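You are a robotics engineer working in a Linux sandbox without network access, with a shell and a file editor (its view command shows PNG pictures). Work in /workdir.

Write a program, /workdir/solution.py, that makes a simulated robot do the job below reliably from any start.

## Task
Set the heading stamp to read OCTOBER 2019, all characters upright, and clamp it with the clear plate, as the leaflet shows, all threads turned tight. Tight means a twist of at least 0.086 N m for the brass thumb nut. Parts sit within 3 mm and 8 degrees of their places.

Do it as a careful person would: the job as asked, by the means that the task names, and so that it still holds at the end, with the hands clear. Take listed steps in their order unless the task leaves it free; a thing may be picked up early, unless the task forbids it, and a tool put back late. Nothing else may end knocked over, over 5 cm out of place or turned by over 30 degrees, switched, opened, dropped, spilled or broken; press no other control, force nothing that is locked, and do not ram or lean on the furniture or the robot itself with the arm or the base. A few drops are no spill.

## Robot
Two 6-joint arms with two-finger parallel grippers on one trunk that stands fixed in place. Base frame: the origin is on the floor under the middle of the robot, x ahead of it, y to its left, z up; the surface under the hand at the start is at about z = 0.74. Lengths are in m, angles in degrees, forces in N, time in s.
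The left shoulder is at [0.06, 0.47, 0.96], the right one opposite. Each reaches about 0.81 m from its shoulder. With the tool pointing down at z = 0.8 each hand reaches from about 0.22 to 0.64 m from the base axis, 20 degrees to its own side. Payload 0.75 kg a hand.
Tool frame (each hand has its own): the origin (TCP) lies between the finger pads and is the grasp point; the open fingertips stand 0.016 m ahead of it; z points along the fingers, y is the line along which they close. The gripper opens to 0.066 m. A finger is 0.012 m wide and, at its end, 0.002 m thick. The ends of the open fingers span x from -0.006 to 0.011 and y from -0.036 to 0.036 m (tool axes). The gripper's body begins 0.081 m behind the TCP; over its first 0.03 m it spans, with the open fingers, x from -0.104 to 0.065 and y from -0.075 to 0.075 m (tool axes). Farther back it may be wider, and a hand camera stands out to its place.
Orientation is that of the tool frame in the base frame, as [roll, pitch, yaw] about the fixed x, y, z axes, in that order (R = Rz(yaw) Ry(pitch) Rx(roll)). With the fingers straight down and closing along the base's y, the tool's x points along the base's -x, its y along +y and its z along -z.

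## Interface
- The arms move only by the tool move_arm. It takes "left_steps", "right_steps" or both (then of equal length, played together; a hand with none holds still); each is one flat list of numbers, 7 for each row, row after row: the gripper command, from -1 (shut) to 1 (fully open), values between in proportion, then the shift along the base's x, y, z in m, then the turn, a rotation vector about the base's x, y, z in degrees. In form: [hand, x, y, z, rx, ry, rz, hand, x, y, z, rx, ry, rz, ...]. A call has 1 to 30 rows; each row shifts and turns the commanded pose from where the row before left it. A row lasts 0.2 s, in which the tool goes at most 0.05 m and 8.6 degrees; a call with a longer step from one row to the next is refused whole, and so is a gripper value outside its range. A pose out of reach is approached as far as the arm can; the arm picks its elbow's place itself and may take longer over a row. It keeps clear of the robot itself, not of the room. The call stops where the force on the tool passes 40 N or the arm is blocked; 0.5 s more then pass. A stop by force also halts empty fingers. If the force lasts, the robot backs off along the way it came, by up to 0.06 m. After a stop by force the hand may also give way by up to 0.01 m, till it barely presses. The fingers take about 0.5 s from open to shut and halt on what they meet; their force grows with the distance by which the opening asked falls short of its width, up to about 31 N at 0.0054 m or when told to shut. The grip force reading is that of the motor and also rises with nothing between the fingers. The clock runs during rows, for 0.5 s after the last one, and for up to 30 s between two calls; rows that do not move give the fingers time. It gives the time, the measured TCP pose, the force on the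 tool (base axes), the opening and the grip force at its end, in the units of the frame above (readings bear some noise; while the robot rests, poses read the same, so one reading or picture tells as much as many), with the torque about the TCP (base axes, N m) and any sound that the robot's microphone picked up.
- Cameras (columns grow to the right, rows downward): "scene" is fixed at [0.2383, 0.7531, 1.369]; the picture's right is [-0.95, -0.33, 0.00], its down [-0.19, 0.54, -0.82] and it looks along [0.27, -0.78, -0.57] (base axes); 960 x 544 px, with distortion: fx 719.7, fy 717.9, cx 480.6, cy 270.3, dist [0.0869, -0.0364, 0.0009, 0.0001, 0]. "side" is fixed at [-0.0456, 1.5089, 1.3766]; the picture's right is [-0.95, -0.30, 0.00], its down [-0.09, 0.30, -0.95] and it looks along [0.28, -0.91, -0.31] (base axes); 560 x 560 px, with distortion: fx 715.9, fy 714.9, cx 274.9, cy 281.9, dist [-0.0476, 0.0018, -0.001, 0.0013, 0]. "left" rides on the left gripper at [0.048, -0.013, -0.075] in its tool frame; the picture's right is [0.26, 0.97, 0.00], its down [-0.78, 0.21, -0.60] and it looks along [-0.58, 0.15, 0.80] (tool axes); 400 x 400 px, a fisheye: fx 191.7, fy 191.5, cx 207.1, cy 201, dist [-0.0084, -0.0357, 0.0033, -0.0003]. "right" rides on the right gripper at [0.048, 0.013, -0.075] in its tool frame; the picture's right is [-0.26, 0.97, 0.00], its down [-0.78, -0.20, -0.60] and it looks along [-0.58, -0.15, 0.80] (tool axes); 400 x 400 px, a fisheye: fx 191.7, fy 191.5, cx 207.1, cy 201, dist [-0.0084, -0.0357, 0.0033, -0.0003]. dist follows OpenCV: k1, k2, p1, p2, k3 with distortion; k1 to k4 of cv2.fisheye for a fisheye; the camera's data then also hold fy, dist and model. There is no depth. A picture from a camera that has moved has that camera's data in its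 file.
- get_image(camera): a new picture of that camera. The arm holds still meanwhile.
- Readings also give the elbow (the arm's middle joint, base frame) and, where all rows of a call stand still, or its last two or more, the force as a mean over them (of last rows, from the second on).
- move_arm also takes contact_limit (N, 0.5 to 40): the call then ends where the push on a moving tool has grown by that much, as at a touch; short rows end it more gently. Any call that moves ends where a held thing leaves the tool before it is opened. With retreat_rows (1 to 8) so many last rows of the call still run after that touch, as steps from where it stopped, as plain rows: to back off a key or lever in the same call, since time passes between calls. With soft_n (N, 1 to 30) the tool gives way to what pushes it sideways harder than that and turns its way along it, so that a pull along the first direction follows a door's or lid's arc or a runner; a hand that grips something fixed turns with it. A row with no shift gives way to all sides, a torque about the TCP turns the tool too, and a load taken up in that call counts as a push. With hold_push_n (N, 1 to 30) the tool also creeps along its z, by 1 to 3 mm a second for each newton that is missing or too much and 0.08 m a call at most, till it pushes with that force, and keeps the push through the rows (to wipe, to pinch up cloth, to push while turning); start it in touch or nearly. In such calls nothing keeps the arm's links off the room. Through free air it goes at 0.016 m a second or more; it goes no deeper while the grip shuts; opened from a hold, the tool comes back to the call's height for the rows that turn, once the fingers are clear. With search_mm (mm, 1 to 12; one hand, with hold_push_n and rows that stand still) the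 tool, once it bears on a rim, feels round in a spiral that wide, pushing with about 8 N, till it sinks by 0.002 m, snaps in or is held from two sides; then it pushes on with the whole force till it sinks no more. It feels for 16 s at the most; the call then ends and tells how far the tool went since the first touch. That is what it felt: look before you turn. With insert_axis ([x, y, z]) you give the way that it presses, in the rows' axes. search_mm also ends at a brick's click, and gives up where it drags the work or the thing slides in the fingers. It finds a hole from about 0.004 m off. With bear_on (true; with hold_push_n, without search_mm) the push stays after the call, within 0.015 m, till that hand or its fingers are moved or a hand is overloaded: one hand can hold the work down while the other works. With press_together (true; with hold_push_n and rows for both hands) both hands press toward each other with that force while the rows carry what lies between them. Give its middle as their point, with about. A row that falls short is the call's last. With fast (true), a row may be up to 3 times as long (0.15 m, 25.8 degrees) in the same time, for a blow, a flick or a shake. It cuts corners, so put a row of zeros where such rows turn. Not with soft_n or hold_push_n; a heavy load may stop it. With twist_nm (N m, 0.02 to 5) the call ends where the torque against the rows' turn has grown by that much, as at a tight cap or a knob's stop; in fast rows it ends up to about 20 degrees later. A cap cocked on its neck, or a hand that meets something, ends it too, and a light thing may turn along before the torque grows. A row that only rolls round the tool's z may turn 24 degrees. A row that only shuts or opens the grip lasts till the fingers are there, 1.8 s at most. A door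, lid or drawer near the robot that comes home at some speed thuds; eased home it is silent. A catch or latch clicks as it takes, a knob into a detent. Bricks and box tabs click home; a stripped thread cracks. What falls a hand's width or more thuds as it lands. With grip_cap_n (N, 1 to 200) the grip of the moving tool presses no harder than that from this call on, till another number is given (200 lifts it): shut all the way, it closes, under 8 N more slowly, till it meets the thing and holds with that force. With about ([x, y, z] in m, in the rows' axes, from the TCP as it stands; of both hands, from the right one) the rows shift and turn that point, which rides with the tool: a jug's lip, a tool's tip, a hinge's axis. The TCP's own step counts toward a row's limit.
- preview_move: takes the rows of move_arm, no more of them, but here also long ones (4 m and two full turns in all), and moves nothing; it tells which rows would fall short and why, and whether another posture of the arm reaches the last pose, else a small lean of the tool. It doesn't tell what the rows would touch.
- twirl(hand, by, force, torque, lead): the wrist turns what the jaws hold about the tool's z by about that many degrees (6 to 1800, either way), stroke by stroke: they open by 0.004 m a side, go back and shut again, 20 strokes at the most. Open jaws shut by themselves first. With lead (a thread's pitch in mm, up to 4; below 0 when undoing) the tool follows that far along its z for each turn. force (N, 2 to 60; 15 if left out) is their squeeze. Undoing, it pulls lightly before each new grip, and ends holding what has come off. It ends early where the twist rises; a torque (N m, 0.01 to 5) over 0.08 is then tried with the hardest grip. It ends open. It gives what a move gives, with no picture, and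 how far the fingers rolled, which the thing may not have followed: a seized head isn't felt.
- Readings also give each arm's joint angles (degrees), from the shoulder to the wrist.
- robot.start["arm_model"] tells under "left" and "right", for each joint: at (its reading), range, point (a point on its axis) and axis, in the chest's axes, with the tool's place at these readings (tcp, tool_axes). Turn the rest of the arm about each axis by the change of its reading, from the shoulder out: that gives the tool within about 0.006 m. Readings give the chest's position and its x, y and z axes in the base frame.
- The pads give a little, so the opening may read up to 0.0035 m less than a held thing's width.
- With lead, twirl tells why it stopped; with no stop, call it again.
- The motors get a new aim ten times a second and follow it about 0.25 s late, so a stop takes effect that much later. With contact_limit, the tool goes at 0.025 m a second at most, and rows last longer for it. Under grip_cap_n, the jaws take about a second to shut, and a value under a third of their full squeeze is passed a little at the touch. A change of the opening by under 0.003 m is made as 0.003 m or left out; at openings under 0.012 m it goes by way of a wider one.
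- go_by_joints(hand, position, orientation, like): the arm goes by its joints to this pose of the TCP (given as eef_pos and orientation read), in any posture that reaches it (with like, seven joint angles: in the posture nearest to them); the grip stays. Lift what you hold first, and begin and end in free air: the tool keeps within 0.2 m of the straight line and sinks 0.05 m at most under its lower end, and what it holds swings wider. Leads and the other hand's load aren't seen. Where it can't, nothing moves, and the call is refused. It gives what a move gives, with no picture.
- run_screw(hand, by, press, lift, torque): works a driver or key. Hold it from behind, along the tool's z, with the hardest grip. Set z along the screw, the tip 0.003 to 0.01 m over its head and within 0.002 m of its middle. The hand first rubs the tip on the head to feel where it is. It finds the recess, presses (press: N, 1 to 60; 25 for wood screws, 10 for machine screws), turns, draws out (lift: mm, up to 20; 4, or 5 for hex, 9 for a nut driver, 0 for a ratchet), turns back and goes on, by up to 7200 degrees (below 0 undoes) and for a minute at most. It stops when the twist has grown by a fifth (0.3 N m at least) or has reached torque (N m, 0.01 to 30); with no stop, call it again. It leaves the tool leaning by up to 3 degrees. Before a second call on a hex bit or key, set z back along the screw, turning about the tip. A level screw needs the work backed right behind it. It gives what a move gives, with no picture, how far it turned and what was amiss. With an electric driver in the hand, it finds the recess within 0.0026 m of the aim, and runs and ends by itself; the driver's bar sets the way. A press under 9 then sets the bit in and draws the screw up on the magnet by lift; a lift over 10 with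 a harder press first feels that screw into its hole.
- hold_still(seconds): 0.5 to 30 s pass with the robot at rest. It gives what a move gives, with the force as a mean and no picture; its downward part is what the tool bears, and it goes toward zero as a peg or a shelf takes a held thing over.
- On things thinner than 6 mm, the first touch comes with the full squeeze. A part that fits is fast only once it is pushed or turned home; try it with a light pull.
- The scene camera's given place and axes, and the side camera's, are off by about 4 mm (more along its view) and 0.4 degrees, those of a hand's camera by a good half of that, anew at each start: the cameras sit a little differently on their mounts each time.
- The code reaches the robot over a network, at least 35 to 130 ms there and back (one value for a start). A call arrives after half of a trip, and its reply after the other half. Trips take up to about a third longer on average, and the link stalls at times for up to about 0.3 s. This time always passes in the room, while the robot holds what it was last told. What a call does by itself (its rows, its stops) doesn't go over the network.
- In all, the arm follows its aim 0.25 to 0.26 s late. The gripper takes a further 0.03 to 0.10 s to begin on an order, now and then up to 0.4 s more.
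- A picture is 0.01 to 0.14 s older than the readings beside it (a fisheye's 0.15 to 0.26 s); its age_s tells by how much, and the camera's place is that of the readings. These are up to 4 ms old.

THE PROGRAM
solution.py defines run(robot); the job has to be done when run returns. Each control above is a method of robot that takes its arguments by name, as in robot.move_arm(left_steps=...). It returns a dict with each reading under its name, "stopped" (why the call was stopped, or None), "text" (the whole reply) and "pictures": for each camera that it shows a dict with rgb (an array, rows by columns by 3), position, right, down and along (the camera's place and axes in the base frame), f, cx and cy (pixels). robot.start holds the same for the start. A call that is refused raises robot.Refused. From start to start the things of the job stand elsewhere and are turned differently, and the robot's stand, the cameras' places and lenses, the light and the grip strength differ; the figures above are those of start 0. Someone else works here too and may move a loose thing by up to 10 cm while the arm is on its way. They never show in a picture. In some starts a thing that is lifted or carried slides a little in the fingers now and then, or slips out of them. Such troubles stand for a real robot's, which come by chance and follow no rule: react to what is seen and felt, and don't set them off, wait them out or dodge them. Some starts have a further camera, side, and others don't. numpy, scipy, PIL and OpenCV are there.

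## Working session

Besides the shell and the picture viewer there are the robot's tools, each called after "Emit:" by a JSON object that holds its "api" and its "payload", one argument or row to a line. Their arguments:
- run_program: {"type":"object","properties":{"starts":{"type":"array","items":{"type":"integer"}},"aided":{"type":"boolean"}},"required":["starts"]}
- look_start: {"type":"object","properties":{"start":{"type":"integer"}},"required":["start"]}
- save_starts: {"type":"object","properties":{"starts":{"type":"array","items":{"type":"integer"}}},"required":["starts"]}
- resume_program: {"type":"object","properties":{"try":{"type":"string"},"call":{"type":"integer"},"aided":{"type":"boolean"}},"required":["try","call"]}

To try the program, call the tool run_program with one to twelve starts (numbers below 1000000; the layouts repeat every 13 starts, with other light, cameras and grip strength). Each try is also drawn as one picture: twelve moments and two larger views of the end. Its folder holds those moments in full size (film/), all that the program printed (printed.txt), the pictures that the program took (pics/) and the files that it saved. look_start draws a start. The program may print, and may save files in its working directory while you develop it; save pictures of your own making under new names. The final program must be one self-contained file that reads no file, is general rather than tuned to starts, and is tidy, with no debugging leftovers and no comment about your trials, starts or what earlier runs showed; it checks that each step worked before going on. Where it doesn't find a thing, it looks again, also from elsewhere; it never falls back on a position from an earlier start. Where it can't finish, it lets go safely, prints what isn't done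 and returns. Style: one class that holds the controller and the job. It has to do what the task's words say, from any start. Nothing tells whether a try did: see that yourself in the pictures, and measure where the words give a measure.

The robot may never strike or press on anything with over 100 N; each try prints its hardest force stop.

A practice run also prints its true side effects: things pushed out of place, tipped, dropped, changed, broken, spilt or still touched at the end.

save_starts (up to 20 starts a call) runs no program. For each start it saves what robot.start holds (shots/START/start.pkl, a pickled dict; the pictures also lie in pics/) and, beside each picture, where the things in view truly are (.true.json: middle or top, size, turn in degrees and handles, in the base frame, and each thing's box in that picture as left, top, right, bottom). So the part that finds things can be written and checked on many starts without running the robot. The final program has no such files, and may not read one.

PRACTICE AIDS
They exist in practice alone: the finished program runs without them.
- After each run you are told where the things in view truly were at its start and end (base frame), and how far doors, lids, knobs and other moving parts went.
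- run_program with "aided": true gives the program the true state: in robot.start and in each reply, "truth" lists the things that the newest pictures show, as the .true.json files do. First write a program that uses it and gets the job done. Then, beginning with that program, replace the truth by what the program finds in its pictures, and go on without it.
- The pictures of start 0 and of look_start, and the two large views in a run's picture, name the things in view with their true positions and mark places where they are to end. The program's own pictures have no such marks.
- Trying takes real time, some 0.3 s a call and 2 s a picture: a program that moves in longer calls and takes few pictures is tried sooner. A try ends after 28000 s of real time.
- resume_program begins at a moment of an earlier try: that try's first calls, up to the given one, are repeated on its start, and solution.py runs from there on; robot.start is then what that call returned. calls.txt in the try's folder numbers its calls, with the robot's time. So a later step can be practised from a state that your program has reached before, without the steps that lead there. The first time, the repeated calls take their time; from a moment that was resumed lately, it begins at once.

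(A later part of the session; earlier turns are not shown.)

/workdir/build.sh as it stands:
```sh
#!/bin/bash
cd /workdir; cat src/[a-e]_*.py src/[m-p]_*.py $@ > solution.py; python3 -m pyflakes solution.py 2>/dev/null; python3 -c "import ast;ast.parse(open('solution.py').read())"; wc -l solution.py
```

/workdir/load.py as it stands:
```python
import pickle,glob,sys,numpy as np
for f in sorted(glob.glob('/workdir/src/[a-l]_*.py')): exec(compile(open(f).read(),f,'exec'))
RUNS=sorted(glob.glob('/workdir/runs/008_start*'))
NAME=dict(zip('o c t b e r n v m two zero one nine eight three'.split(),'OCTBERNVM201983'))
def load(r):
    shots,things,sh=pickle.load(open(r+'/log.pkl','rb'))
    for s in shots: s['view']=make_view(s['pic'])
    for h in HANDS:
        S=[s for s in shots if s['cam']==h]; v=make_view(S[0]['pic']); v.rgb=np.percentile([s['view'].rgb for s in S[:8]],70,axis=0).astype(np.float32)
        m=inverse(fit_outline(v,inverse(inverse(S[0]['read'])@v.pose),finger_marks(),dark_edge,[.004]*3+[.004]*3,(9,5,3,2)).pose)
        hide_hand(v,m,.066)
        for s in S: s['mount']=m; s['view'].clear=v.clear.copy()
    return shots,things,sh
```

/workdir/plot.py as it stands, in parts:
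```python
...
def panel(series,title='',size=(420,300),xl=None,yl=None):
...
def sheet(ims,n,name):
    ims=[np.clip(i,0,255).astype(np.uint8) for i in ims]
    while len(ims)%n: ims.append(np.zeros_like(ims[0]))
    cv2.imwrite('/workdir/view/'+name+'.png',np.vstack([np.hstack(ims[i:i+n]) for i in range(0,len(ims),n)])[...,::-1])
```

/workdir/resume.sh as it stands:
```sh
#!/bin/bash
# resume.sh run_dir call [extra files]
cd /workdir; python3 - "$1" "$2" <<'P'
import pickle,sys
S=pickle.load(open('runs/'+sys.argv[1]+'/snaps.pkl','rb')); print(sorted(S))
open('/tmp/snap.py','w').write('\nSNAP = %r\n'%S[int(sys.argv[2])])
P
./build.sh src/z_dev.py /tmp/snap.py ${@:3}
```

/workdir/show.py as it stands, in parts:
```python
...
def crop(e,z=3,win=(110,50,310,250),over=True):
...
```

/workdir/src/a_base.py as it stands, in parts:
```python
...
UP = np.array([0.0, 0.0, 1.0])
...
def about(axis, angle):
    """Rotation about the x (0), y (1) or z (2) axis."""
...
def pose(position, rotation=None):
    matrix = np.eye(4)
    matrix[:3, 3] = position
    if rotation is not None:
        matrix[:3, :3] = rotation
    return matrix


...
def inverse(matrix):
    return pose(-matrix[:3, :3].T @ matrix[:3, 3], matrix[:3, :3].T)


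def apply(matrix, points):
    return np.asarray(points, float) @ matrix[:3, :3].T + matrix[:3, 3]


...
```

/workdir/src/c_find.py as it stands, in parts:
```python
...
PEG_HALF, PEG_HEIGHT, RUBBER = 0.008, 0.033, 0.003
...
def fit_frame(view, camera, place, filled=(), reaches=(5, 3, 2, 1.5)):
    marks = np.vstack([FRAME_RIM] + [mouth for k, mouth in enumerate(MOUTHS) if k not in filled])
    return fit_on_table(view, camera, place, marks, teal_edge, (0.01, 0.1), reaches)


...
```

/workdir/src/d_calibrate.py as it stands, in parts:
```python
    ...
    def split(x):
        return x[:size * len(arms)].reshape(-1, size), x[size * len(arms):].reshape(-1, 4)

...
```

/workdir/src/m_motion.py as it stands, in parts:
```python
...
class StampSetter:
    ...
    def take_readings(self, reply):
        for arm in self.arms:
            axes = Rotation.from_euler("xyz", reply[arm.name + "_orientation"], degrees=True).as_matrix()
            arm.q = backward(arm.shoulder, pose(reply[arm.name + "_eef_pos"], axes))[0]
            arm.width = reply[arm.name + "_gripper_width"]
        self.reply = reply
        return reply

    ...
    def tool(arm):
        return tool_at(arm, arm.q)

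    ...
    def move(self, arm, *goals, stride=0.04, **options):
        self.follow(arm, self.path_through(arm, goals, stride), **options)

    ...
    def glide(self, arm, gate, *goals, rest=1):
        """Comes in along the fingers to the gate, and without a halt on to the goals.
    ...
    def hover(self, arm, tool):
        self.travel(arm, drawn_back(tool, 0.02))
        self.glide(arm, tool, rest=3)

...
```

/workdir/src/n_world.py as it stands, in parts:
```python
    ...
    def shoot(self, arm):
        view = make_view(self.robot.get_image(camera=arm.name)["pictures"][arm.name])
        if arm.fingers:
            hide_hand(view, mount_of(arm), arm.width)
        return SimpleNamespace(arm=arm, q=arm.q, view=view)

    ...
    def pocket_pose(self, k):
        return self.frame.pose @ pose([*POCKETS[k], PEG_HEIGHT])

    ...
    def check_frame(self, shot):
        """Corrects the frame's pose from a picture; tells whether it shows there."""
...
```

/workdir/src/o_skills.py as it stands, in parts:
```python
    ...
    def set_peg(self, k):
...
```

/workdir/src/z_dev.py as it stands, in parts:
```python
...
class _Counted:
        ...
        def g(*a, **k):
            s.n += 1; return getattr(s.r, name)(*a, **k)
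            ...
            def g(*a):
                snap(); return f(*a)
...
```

Emit:
{"api": "resume_program", "payload": {
  "try": "013_start0",
  "call": 110
}}

```text
start 0: the program ran to its end; ended at 631 s after 164 calls; force stops 0; side effects: type t is still touched; picture: runs/015_start0/film.png
truly, at the start (base frame, m): stamp frame middle [0.324, -0.175, 0.765], turned -116.0 degrees; letter o peg middle [0.549, 0.023, 0.756], turned -18.0 degrees; letter c peg middle [0.443, 0.036, 0.756], turned 69.0 degrees; letter t peg middle [0.538, 0.298, 0.756], turned -125.0 degrees; letter o peg middle [0.417, 0.164, 0.756], turned -120.0 degrees; letter b peg middle [0.38, 0.113, 0.756], turned -128.0 degrees; letter e peg middle [0.665, 0.231, 0.756], turned 143.0 degrees; letter r peg middle [0.681, 0.324, 0.756], turned -52.0 degrees; figure two peg middle [0.519, -0.029, 0.756], turned -91.0 degrees; figure zero peg middle [0.453, -0.058, 0.756], turned 158.0 degrees; figure one peg middle [0.372, -0.342, 0.756], turned 42.0 degrees; figure nine peg middle [0.61, -0.235, 0.756], turned 119.0 degrees; clear clamp plate middle [0.607, -0.063, 0.753], turned 92.0 degrees; brass thumb nut middle [0.5, -0.173, 0.747], turned -3.0 degrees; brass thumb nut middle [0.691, -0.216, 0.747], turned 139.0 degrees; letter m peg middle [0.528, 0.103, 0.764], turned -90.0 degrees
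truly, at the end (base frame, m): stamp frame middle [0.297, 0.03, 0.765], turned -23.0 degrees; letter o peg middle [0.265, 0.121, 0.756], turned 90.0 degrees; letter c peg middle [0.266, 0.063, 0.758], turned -23.0 degrees; letter t peg middle [0.287, 0.055, 0.797], turned -23.0 degrees; letter o peg middle [0.247, 0.07, 0.758], turned -23.0 degrees; letter b peg middle [0.38, 0.113, 0.756], turned -128.0 degrees; letter e peg middle [0.665, 0.231, 0.756], turned 143.0 degrees; letter r peg middle [0.681, 0.324, 0.756], turned -52.0 degrees; figure two peg middle [0.519, -0.029, 0.756], turned -91.0 degrees; figure zero peg middle [0.453, -0.058, 0.756], turned 158.0 degrees; figure one peg middle [0.372, -0.342, 0.756], turned 42.0 degrees; figure nine peg middle [0.61, -0.235, 0.756], turned 119.0 degrees; clear clamp plate middle [0.607, -0.063, 0.753], turned 92.0 degrees; brass thumb nut middle [0.5, -0.173, 0.747], turned -3.0 degrees; brass thumb nut middle [0.691, -0.216, 0.747], turned 139.0 degrees; letter m peg middle [0.528, 0.103, 0.764], turned -90.0 degrees
```

```bash
cd /workdir; d=$(ls -d runs/* | tail -1); echo $d; cat $d/log.txt; cat > t15.py <<'E'
import pickle,sys,numpy as np
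from plot import *
O=pickle.load(open(sys.argv[1]+'/out.pkl','rb')); off=np.array([o[0] for o in O])*1e3; f=np.array([o[1] for o in O])*1e3
print(np.sort(f[:,2]).round(1)); print(np.mean([o[2] for o in O],0))
G=[f[:,2]<10.5,(f[:,2]>=10.5)&(f[:,2]<14.5),f[:,2]>=14.5]
sheet([panel([(a[g,0],a[g,1]) for g in G if g.any()],t,(400,400),(-4,4),(-4,4)) for a,t in((off,'aim'),(f,'foot'))]+[panel([(np.abs(off).max(1),f[:,2])],'z vs off',(400,400))],3,'a')
E
python3 t15.py $d
```

```text
runs/015_start0
[114]    descended [-0.2  0.3  1.2]
[115]    took peg T width 0.0149 lean 0
[120]    frame 144 0.66 [0.8 0.3] 0.13
[142]    frame 150 0.71 [0.2 0.2] -0.16
[164]    frame 132 0.63 [-0.2 -0. ] 0.01
[186]    frame 134 0.64 [ 0.4 -0.3] 0.1
[208]    frame 132 0.63 [-0.  0.] 0.02
[230]    frame 136 0.65 [-0.5  0.4] -0.12
[252]    frame 142 0.68 [0.5 0.1] 0.06
[274]    frame 131 0.62 [-0.5  0.1] -0.05
[ 8.1  8.3  8.4  8.5  8.6  9.4 10.  10.3 10.4 10.4 10.6 10.7 10.7 10.8
 10.8 10.9 11.  11.  11.  11.  11.1 11.2 11.3 11.3 11.3 11.3 11.3 11.3
 11.3 11.4 11.4 11.5 11.7 11.8 11.9 12.1 12.1 12.1 12.2 12.2 12.3 12.4
 12.4 12.5 12.6 12.6 12.7 12.7 12.8 12.8 12.9 13.  13.  13.  13.1 13.2
 13.3 13.6 14.4 14.4 14.6 14.6 14.7 15.1 15.3 15.4 15.8 15.9 15.9 16.5]
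[-0.20467436 -0.07479391 -0.04143375]
```

View /workdir/view/a.png

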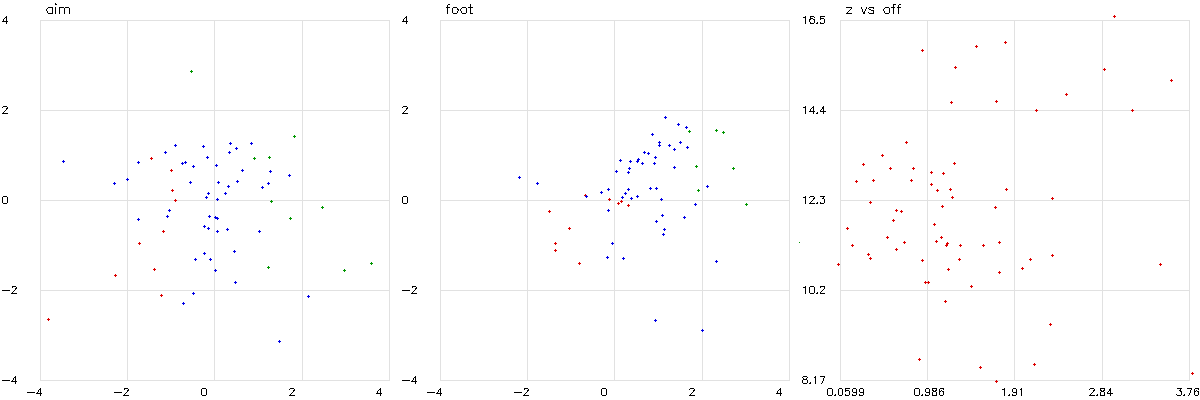

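```bash
cd /workdir; cat > src/x_map.py <<'E'


def experiment(s):
    def insert(arm, k):
        def goal(height, off=(0, 0)):
            return s.pocket_pose(k) @ pose([*off, height]) @ arm.grip
        def foot():
            return np.round(1e3 * (apply(inverse(s.pocket_pose(k)) @ s.tool(arm) @ inverse(arm.grip), [0, 0, -PEG_HEIGHT]) + PEG_HEIGHT * UP), 1)
        gate = PEG_HEIGHT + 0.004; out = []
        s.hover(arm, goal(gate + 0.006)); s.check_frame(s.shoot(arm))
        rng = np.random.default_rng(1)
        for n in range(45):
            off = rng.normal(0, 0.0012, 2); t = s.reply['time_s']; extra = ''
            if n % 3 == 0:
                s.glide(arm, goal(gate, off), goal(0.016, off))
                s.take_readings(s.robot.move_arm(**{arm.name + '_steps': [-1, 0, 0, 0, 0, 0, 0] * 3}, hold_push_n=8, search_mm=4, insert_axis=[0, 0, -1]))
                extra = s.reply['text'].split('\n')[-1][:150]; arm.aim = arm.q
            elif n % 3 == 1:
                s.glide(arm, goal(gate, off), goal(0.013, off), *[goal(0.013 - 0.009 * i / 16, off + 0.002 * about(2, i * np.pi / 4)[:2, 0]) for i in range(16)], goal(0.004, off))
            else:
                s.glide(arm, goal(gate, off), goal(0.002, off))
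            print('ABC'[n % 3], np.round(off * 1e3, 1), foot(), s.reply[arm.name + '_wrist_force'][2], round(s.reply['time_s'] - t), extra)
            s.move(arm, goal(gate + 0.012, off), stride=0.008)
            s.glide(arm, goal(gate), rest=3)
            if n % 9 == 8:
                s.check_frame(s.shoot(arm))
    s.insert = insert
    s.set_peg(2)
E
./resume.sh 013_start0 110 src/x_map.py
```

```text
[58, 69, 82, 96, 110, 141]
1570 solution.py
```

Emit:
{"api": "resume_program", "payload": {
  "try": "013_start0",
  "call": 110
}}

```text
start 0: the program ran to its end; ended at 895 s after 177 calls; force stops 0; side effects: type t is still touched; picture: runs/016_start0/film.png
truly, at the start (base frame, m): stamp frame middle [0.324, -0.175, 0.765], turned -116.0 degrees; letter o peg middle [0.549, 0.023, 0.756], turned -18.0 degrees; letter c peg middle [0.443, 0.036, 0.756], turned 69.0 degrees; letter t peg middle [0.538, 0.298, 0.756], turned -125.0 degrees; letter o peg middle [0.417, 0.164, 0.756], turned -120.0 degrees; letter b peg middle [0.38, 0.113, 0.756], turned -128.0 degrees; letter e peg middle [0.665, 0.231, 0.756], turned 143.0 degrees; letter r peg middle [0.681, 0.324, 0.756], turned -52.0 degrees; figure two peg middle [0.519, -0.029, 0.756], turned -91.0 degrees; figure zero peg middle [0.453, -0.058, 0.756], turned 158.0 degrees; figure one peg middle [0.372, -0.342, 0.756], turned 42.0 degrees; figure nine peg middle [0.61, -0.235, 0.756], turned 119.0 degrees; clear clamp plate middle [0.607, -0.063, 0.753], turned 92.0 degrees; brass thumb nut middle [0.5, -0.173, 0.747], turned -3.0 degrees; brass thumb nut middle [0.691, -0.216, 0.747], turned 139.0 degrees; letter m peg middle [0.528, 0.103, 0.764], turned -90.0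 degrees
truly, at the end (base frame, m): stamp frame middle [0.293, 0.041, 0.765], turned -25.0 degrees; letter o peg middle [0.265, 0.121, 0.756], turned 90.0 degrees; letter c peg middle [0.264, 0.075, 0.758], turned -25.0 degrees; letter t peg middle [0.284, 0.066, 0.816], turned 154.0 degrees; letter o peg middle [0.245, 0.082, 0.758], turned -25.0 degrees; letter b peg middle [0.38, 0.113, 0.756], turned -128.0 degrees; letter e peg middle [0.665, 0.231, 0.756], turned 143.0 degrees; letter r peg middle [0.681, 0.324, 0.756], turned -52.0 degrees; figure two peg middle [0.519, -0.029, 0.756], turned -91.0 degrees; figure zero peg middle [0.453, -0.058, 0.756], turned 158.0 degrees; figure one peg middle [0.372, -0.342, 0.756], turned 42.0 degrees; figure nine peg middle [0.61, -0.235, 0.756], turned 119.0 degrees; clear clamp plate middle [0.607, -0.063, 0.753], turned 92.0 degrees; brass thumb nut middle [0.5, -0.173, 0.747], turned -3.0 degrees; brass thumb nut middle [0.691, -0.216, 0.747], turned 139.0 degrees; letter m peg middle [0.528, 0.103, 0.764], turned -90.0 degrees
```

```bash
cd /workdir; d=$(ls -d runs/* | tail -1); echo $d; cut -d' ' -f2- $d/log.txt | sort -s -k1,1 | sed 's/  */ /g'
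```

```text
runs/016_start0
 descended [-0.3 0. 1.2]
 frame 151 0.67 [0.9 0.6] 0.05
 frame 137 0.64 [-0.2 3.3] -1.66
 frame 122 0.58 [-7.2 5.1] -0.34
 frame 133 0.63 [-0.1 0.3] -0.04
 took peg T width 0.0149 lean 0
A [0.4 1. ] [-0.8 -0.6 0.3] -1.3 10 stopped in row 3 (left hand): it sank and bears again, or is held from two sides; the commanded pose is now the measured one
A [-0.6 0.7] [-0.8 -1.2 0. ] -0.8 7 stopped in row 3 (left hand): it sank and bears again, or is held from two sides; the commanded pose is now the measured one
A [-0.9 -0.2] [-0.7 -0.7 -0.1] 12.8 21 chest axes: [[1.0, 0.0, 0.0003], [0.0, 1.0, -0.0001], [-0.0003, 0.0001, 1.0]]
A [-0.9 -0.3] [ 0.4 -0.2 -0.7] 9.5 22 chest axes: [[1.0, 0.0, 0.0002], [0.0, 1.0, 0.0], [-0.0002, 0.0, 1.0]]
A [-3.3 -2.3] [-2.4 -1.4 14. ] 13.3 20 chest axes: [[1.0, 0.0, 0.0001], [0.0, 1.0, 0.0], [-0.0001, 0.0, 1.0]]
A [ 2.5 -1.3] [ 2.7 -0.6 13.3] 12.4 20 chest axes: [[1.0, 0.0, 0.0001], [0.0, 1.0, -0.0001], [-0.0001, 0.0001, 1.0]]
A [-0.6 -2. ] [-0. -1.2 10.7] 12.1 21 chest axes: [[1.0, 0.0, 0.0001], [0.0, 1.0, 0.0], [-0.0001, 0.0, 1.0]]
A [-0.1 -1.1] [ 3.4 -0.1 2.8] 11.6 21 chest axes: [[1.0, 0.0, 0.0001], [0.0, 1.0, 0.0], [-0.0001, 0.0, 1.0]]
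A [0.7 1.1] [ 1.3 0.1 -2.1] 13.8 21 chest axes: [[1.0, 0.0, 0.0002], [0.0, 1.0, 0.0], [-0.0002, 0.0, 1.0]]
A [ 1.1 -1.3] [ 4.2 1. -5.1] 14.7 22 chest axes: [[1.0, 0.0, 0.0002], [0.0, 1.0, -0.0001], [-0.0002, 0.0001, 1.0]]
A [0.1 0.3] [ 1.3 -0.5 -4.7] 9.5 22 chest axes: [[1.0, 0.0, 0.0001], [0.0, 1.0, 0.0001], [-0.0001, -0.0001, 1.0]]
A [0.3 0.9] [ 1.7 1.9 -4.6] 9.1 22 chest axes: [[1.0, 0.0, 0.0001], [0.0, 1.0, 0.0001], [-0.0001, -0.0001, 1.0]]
A [-1. 0.9] [-0.7 1.1 5. ] 1.8 11 stopped in row 3 (left hand): it sank and bears again, or is held from two sides; the commanded pose is now the measured one
A [-0.1 -0.5] [ 1.4 -0.5 -0.8] 1.5 11 stopped in row 3 (left hand): it sank and bears again, or is held from two sides; the commanded pose is now the measured one
A [1.1 0.8] [ 1.9 3.7 -5.2] 16.1 21 chest axes: [[1.0, 0.0, 0.0002], [0.0, 1.0, 0.0], [-0.0002, 0.0, 1.0]]
B [ 0.4 -1.6] [-0.9 -1.2 3.1] -4.0 7 
B [0.4 0.4] [ 0.5 -0.1 12.7] 9.3 7 
B [-0.6 0.7] [ 0.4 2.5 11.6] 11.4 7 
B [ 0. -0.3] [0.2 1.4 3.1] -4.8 8 
B [-0.2 -0.5] [-0.7 0.8 4. ] 4.2 7 
B [-0.5 2.5] [ 1.2 2.7 10.6] 6.2 7 
B [0.2 0.1] [ 2.4 -1.2 10.6] 3.9 7 
B [-0.1 0.1] [-1.1 -1.2 3.9] -4.7 7 
B [ 0.4 -1. ] [0.4 0.5 3.2] -3.5 7 
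B [ 1.1 -0. ] [1.7 0.4 3.7] -4.4 7 
B [-1.2 -1.3] [-1.9 -1.1 1.8] -4.4 8 
B [-2. 0.3] [-1. 0.7 5.1] -5.0 7 
B [0.3 1.1] [1.6 0.5 4.5] -4.7 8 
B [0.9 0.2] [ 0.6 -1.2 4.2] -4.0 7 
B [-0.8 -0. ] [-0.5 0.2 4.4] -4.1 7 
C [1.1 0.5] [ 1. 0.5 12.8] 24.9 4 
C [0. 0.7] [ 0.7 0.7 12.8] 21.9 4 
C [ 0. -0.4] [ 4.3 0.4 15. ] 23.7 4 
C [1.6 1.2] [ 1.5 1.4 11.3] 23.3 4 
C [0.3 0.3] [ 5.6 1.1 14. ] 20.8 4 
C [0.8 0.8] [ 1.8 2.4 10.7] 19.3 4 
C [-1.5 -0.8] [0.5 0.1 9.2] 15.3 4 
C [ 0. -0.6] [-0.9 0.3 2.9] 8.5 4 
C [ 0.9 -0.6] [ 0.9 -0. 3.5] 5.2 4 
C [-1.5 -0.4] [ 0.9 -0.3 7.8] 11.3 4 
C [ 0.2 -0.6] [-0.4 0.9 2.3] 4.0 4 
C [ 1.5 -0.4] [0.8 0.5 1.2] 4.1 4 
C [-0.4 -1.8] [ 1.4 -1.7 4.5] 6.4 4 
C [-2. -1.4] [-1.9 -1. 2.5] 3.8 4 
C [0.5 0.6] [0.2 0.7 2.9] 4.1 4 
```

```bash
cd /workdir; d=runs/016_start0; cut -c1-75 $d/log.txt | sed 's/  */ /g' | awk '{printf "%s | ", $0} NR%2==0 {print ""}'; python3 - <<'E'
import pickle,builtins
exec(open('/workdir/load.py').read()); builtins.Thing=Thing
print([e['call'] for e in pickle.load(open('/workdir/runs/016_start0/log.pkl','rb'))])
E
python3 show.py 016_start0 $(python3 -c "
import pickle,builtins
exec(open('/workdir/load.py').read()); builtins.Thing=Thing
print(','.join(str(e['call']) for e in pickle.load(open('/workdir/runs/016_start0/log.pkl','rb'))[1:]))") 2 "(140,110,248,290)" no
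```

```text
[114] descended [-0.3 0. 1.2] | [115] took peg T width 0.0149 lean 0 | 
[120] frame 151 0.67 [0.9 0.6] 0.05 | [122] A [0.4 1. ] [-0.8 -0.6 0.3] -1.3 10 stopped in row 3 (left hand): it | 
[125] B [ 0.4 -1.6] [-0.9 -1.2 3.1] -4.0 7  | [128] C [1.1 0.5] [ 1. 0.5 12.8] 24.9 4  | 
[132] A [-0.6 0.7] [-0.8 -1.2 0. ] -0.8 7 stopped in row 3 (left hand): i | [135] B [0.4 0.4] [ 0.5 -0.1 12.7] 9.3 7  | 
[138] C [0. 0.7] [ 0.7 0.7 12.8] 21.9 4  | [142] A [-0.9 -0.2] [-0.7 -0.7 -0.1] 12.8 21 chest axes: [[1.0, 0.0, 0.0003 | 
[146] B [-0.6 0.7] [ 0.4 2.5 11.6] 11.4 7  | [149] C [ 0. -0.4] [ 4.3 0.4 15. ] 23.7 4  | 
[152] frame 137 0.64 [-0.2 3.3] -1.66 | [154] A [-0.9 -0.3] [ 0.4 -0.2 -0.7] 9.5 22 chest axes: [[1.0, 0.0, 0.0002] | 
[158] B [ 0. -0.3] [0.2 1.4 3.1] -4.8 8  | [161] C [1.6 1.2] [ 1.5 1.4 11.3] 23.3 4  | 
[165] A [-3.3 -2.3] [-2.4 -1.4 14. ] 13.3 20 chest axes: [[1.0, 0.0, 0.0001 | [169] B [-0.2 -0.5] [-0.7 0.8 4. ] 4.2 7  | 
[172] C [0.3 0.3] [ 5.6 1.1 14. ] 20.8 4  | [176] A [ 2.5 -1.3] [ 2.7 -0.6 13.3] 12.4 20 chest axes: [[1.0, 0.0, 0.0001 | 
[180] B [-0.5 2.5] [ 1.2 2.7 10.6] 6.2 7  | [183] C [0.8 0.8] [ 1.8 2.4 10.7] 19.3 4  | 
[188] A [-0.6 -2. ] [-0. -1.2 10.7] 12.1 21 chest axes: [[1.0, 0.0, 0.0001 | [192] B [0.2 0.1] [ 2.4 -1.2 10.6] 3.9 7  | 
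[195] C [-1.5 -0.8] [0.5 0.1 9.2] 15.3 4  | [199] A [-0.1 -1.1] [ 3.4 -0.1 2.8] 11.6 21 chest axes: [[1.0, 0.0, 0.0001 | 
[203] B [-0.1 0.1] [-1.1 -1.2 3.9] -4.7 7  | [206] C [ 0. -0.6] [-0.9 0.3 2.9] 8.5 4  | 
[210] A [0.7 1.1] [ 1.3 0.1 -2.1] 13.8 21 chest axes: [[1.0, 0.0, 0.0002], | [214] B [ 0.4 -1. ] [0.4 0.5 3.2] -3.5 7  | 
[217] C [ 0.9 -0.6] [ 0.9 -0. 3.5] 5.2 4  | [222] A [ 1.1 -1.3] [ 4.2 1. -5.1] 14.7 22 chest axes: [[1.0, 0.0, 0.0002 | 
[226] B [ 1.1 -0. ] [1.7 0.4 3.7] -4.4 7  | [229] C [-1.5 -0.4] [ 0.9 -0.3 7.8] 11.3 4  | 
[233] A [0.1 0.3] [ 1.3 -0.5 -4.7] 9.5 22 chest axes: [[1.0, 0.0, 0.0001],  | [237] B [-1.2 -1.3] [-1.9 -1.1 1.8] -4.4 8  | 
[240] C [ 0.2 -0.6] [-0.4 0.9 2.3] 4.0 4  | [244] A [0.3 0.9] [ 1.7 1.9 -4.6] 9.1 22 chest axes: [[1.0, 0.0, 0.0001],  | 
[248] B [-2. 0.3] [-1. 0.7 5.1] -5.0 7  | [251] C [ 1.5 -0.4] [0.8 0.5 1.2] 4.1 4  | 
[254] frame 122 0.58 [-7.2 5.1] -0.34 | [256] A [-1. 0.9] [-0.7 1.1 5. ] 1.8 11 stopped in row 3 (left hand): i | 
[260] B [0.3 1.1] [1.6 0.5 4.5] -4.7 8  | [263] C [-0.4 -1.8] [ 1.4 -1.7 4.5] 6.4 4  | 
[267] A [-0.1 -0.5] [ 1.4 -0.5 -0.8] 1.5 11 stopped in row 3 (left hand): i | [270] B [0.9 0.2] [ 0.6 -1.2 4.2] -4.0 7  | 
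[273] C [-2. -1.4] [-1.9 -1. 2.5] 3.8 4  | [277] A [1.1 0.8] [ 1.9 3.7 -5.2] 16.1 21 chest axes: [[1.0, 0.0, 0.0002], | 
[281] B [-0.8 -0. ] [-0.5 0.2 4.4] -4.1 7  | [284] C [0.5 0.6] [0.2 0.7 2.9] 4.1 4  | 
[287] frame 133 0.63 [-0.1 0.3] -0.04 | [113, 120, 152, 186, 220, 254, 287]
```

View /workdir/view/a.png

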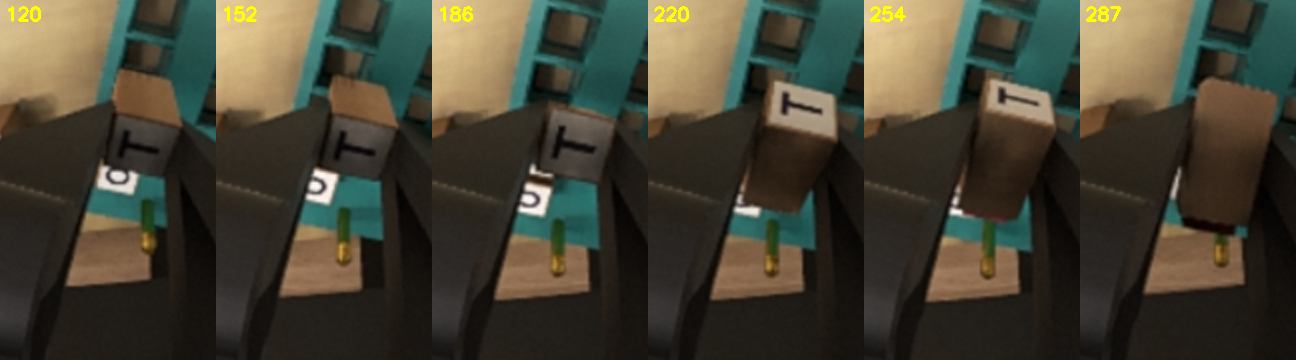

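```bash
cd /workdir; python3 - <<'E'
exec(open('show.py').read().split("if __name__")[0])
L=pickle.load(open('runs/013_start0/log.pkl','rb'))
ims=[]
for c in (106,126):
    e=[e for e in L if e['call']==c][0]; cam=e['tool']@e['mount']; v=e['view']; v.rgb=np.float32(v.rgb)
    fr=[t for t in e['things'] if t[0]=='frame'][0]
    f=fit_frame(v,cam,fr[2]); e['things']=[('frame',None,f.pose,None)]
    v.rgb=np.uint8(255*(v.rgb/255)**.6)
    ims.append(crop(e,5,(135,30,265,220)))
sheet(ims,2,'a')
E
```

```text
(no output)
```

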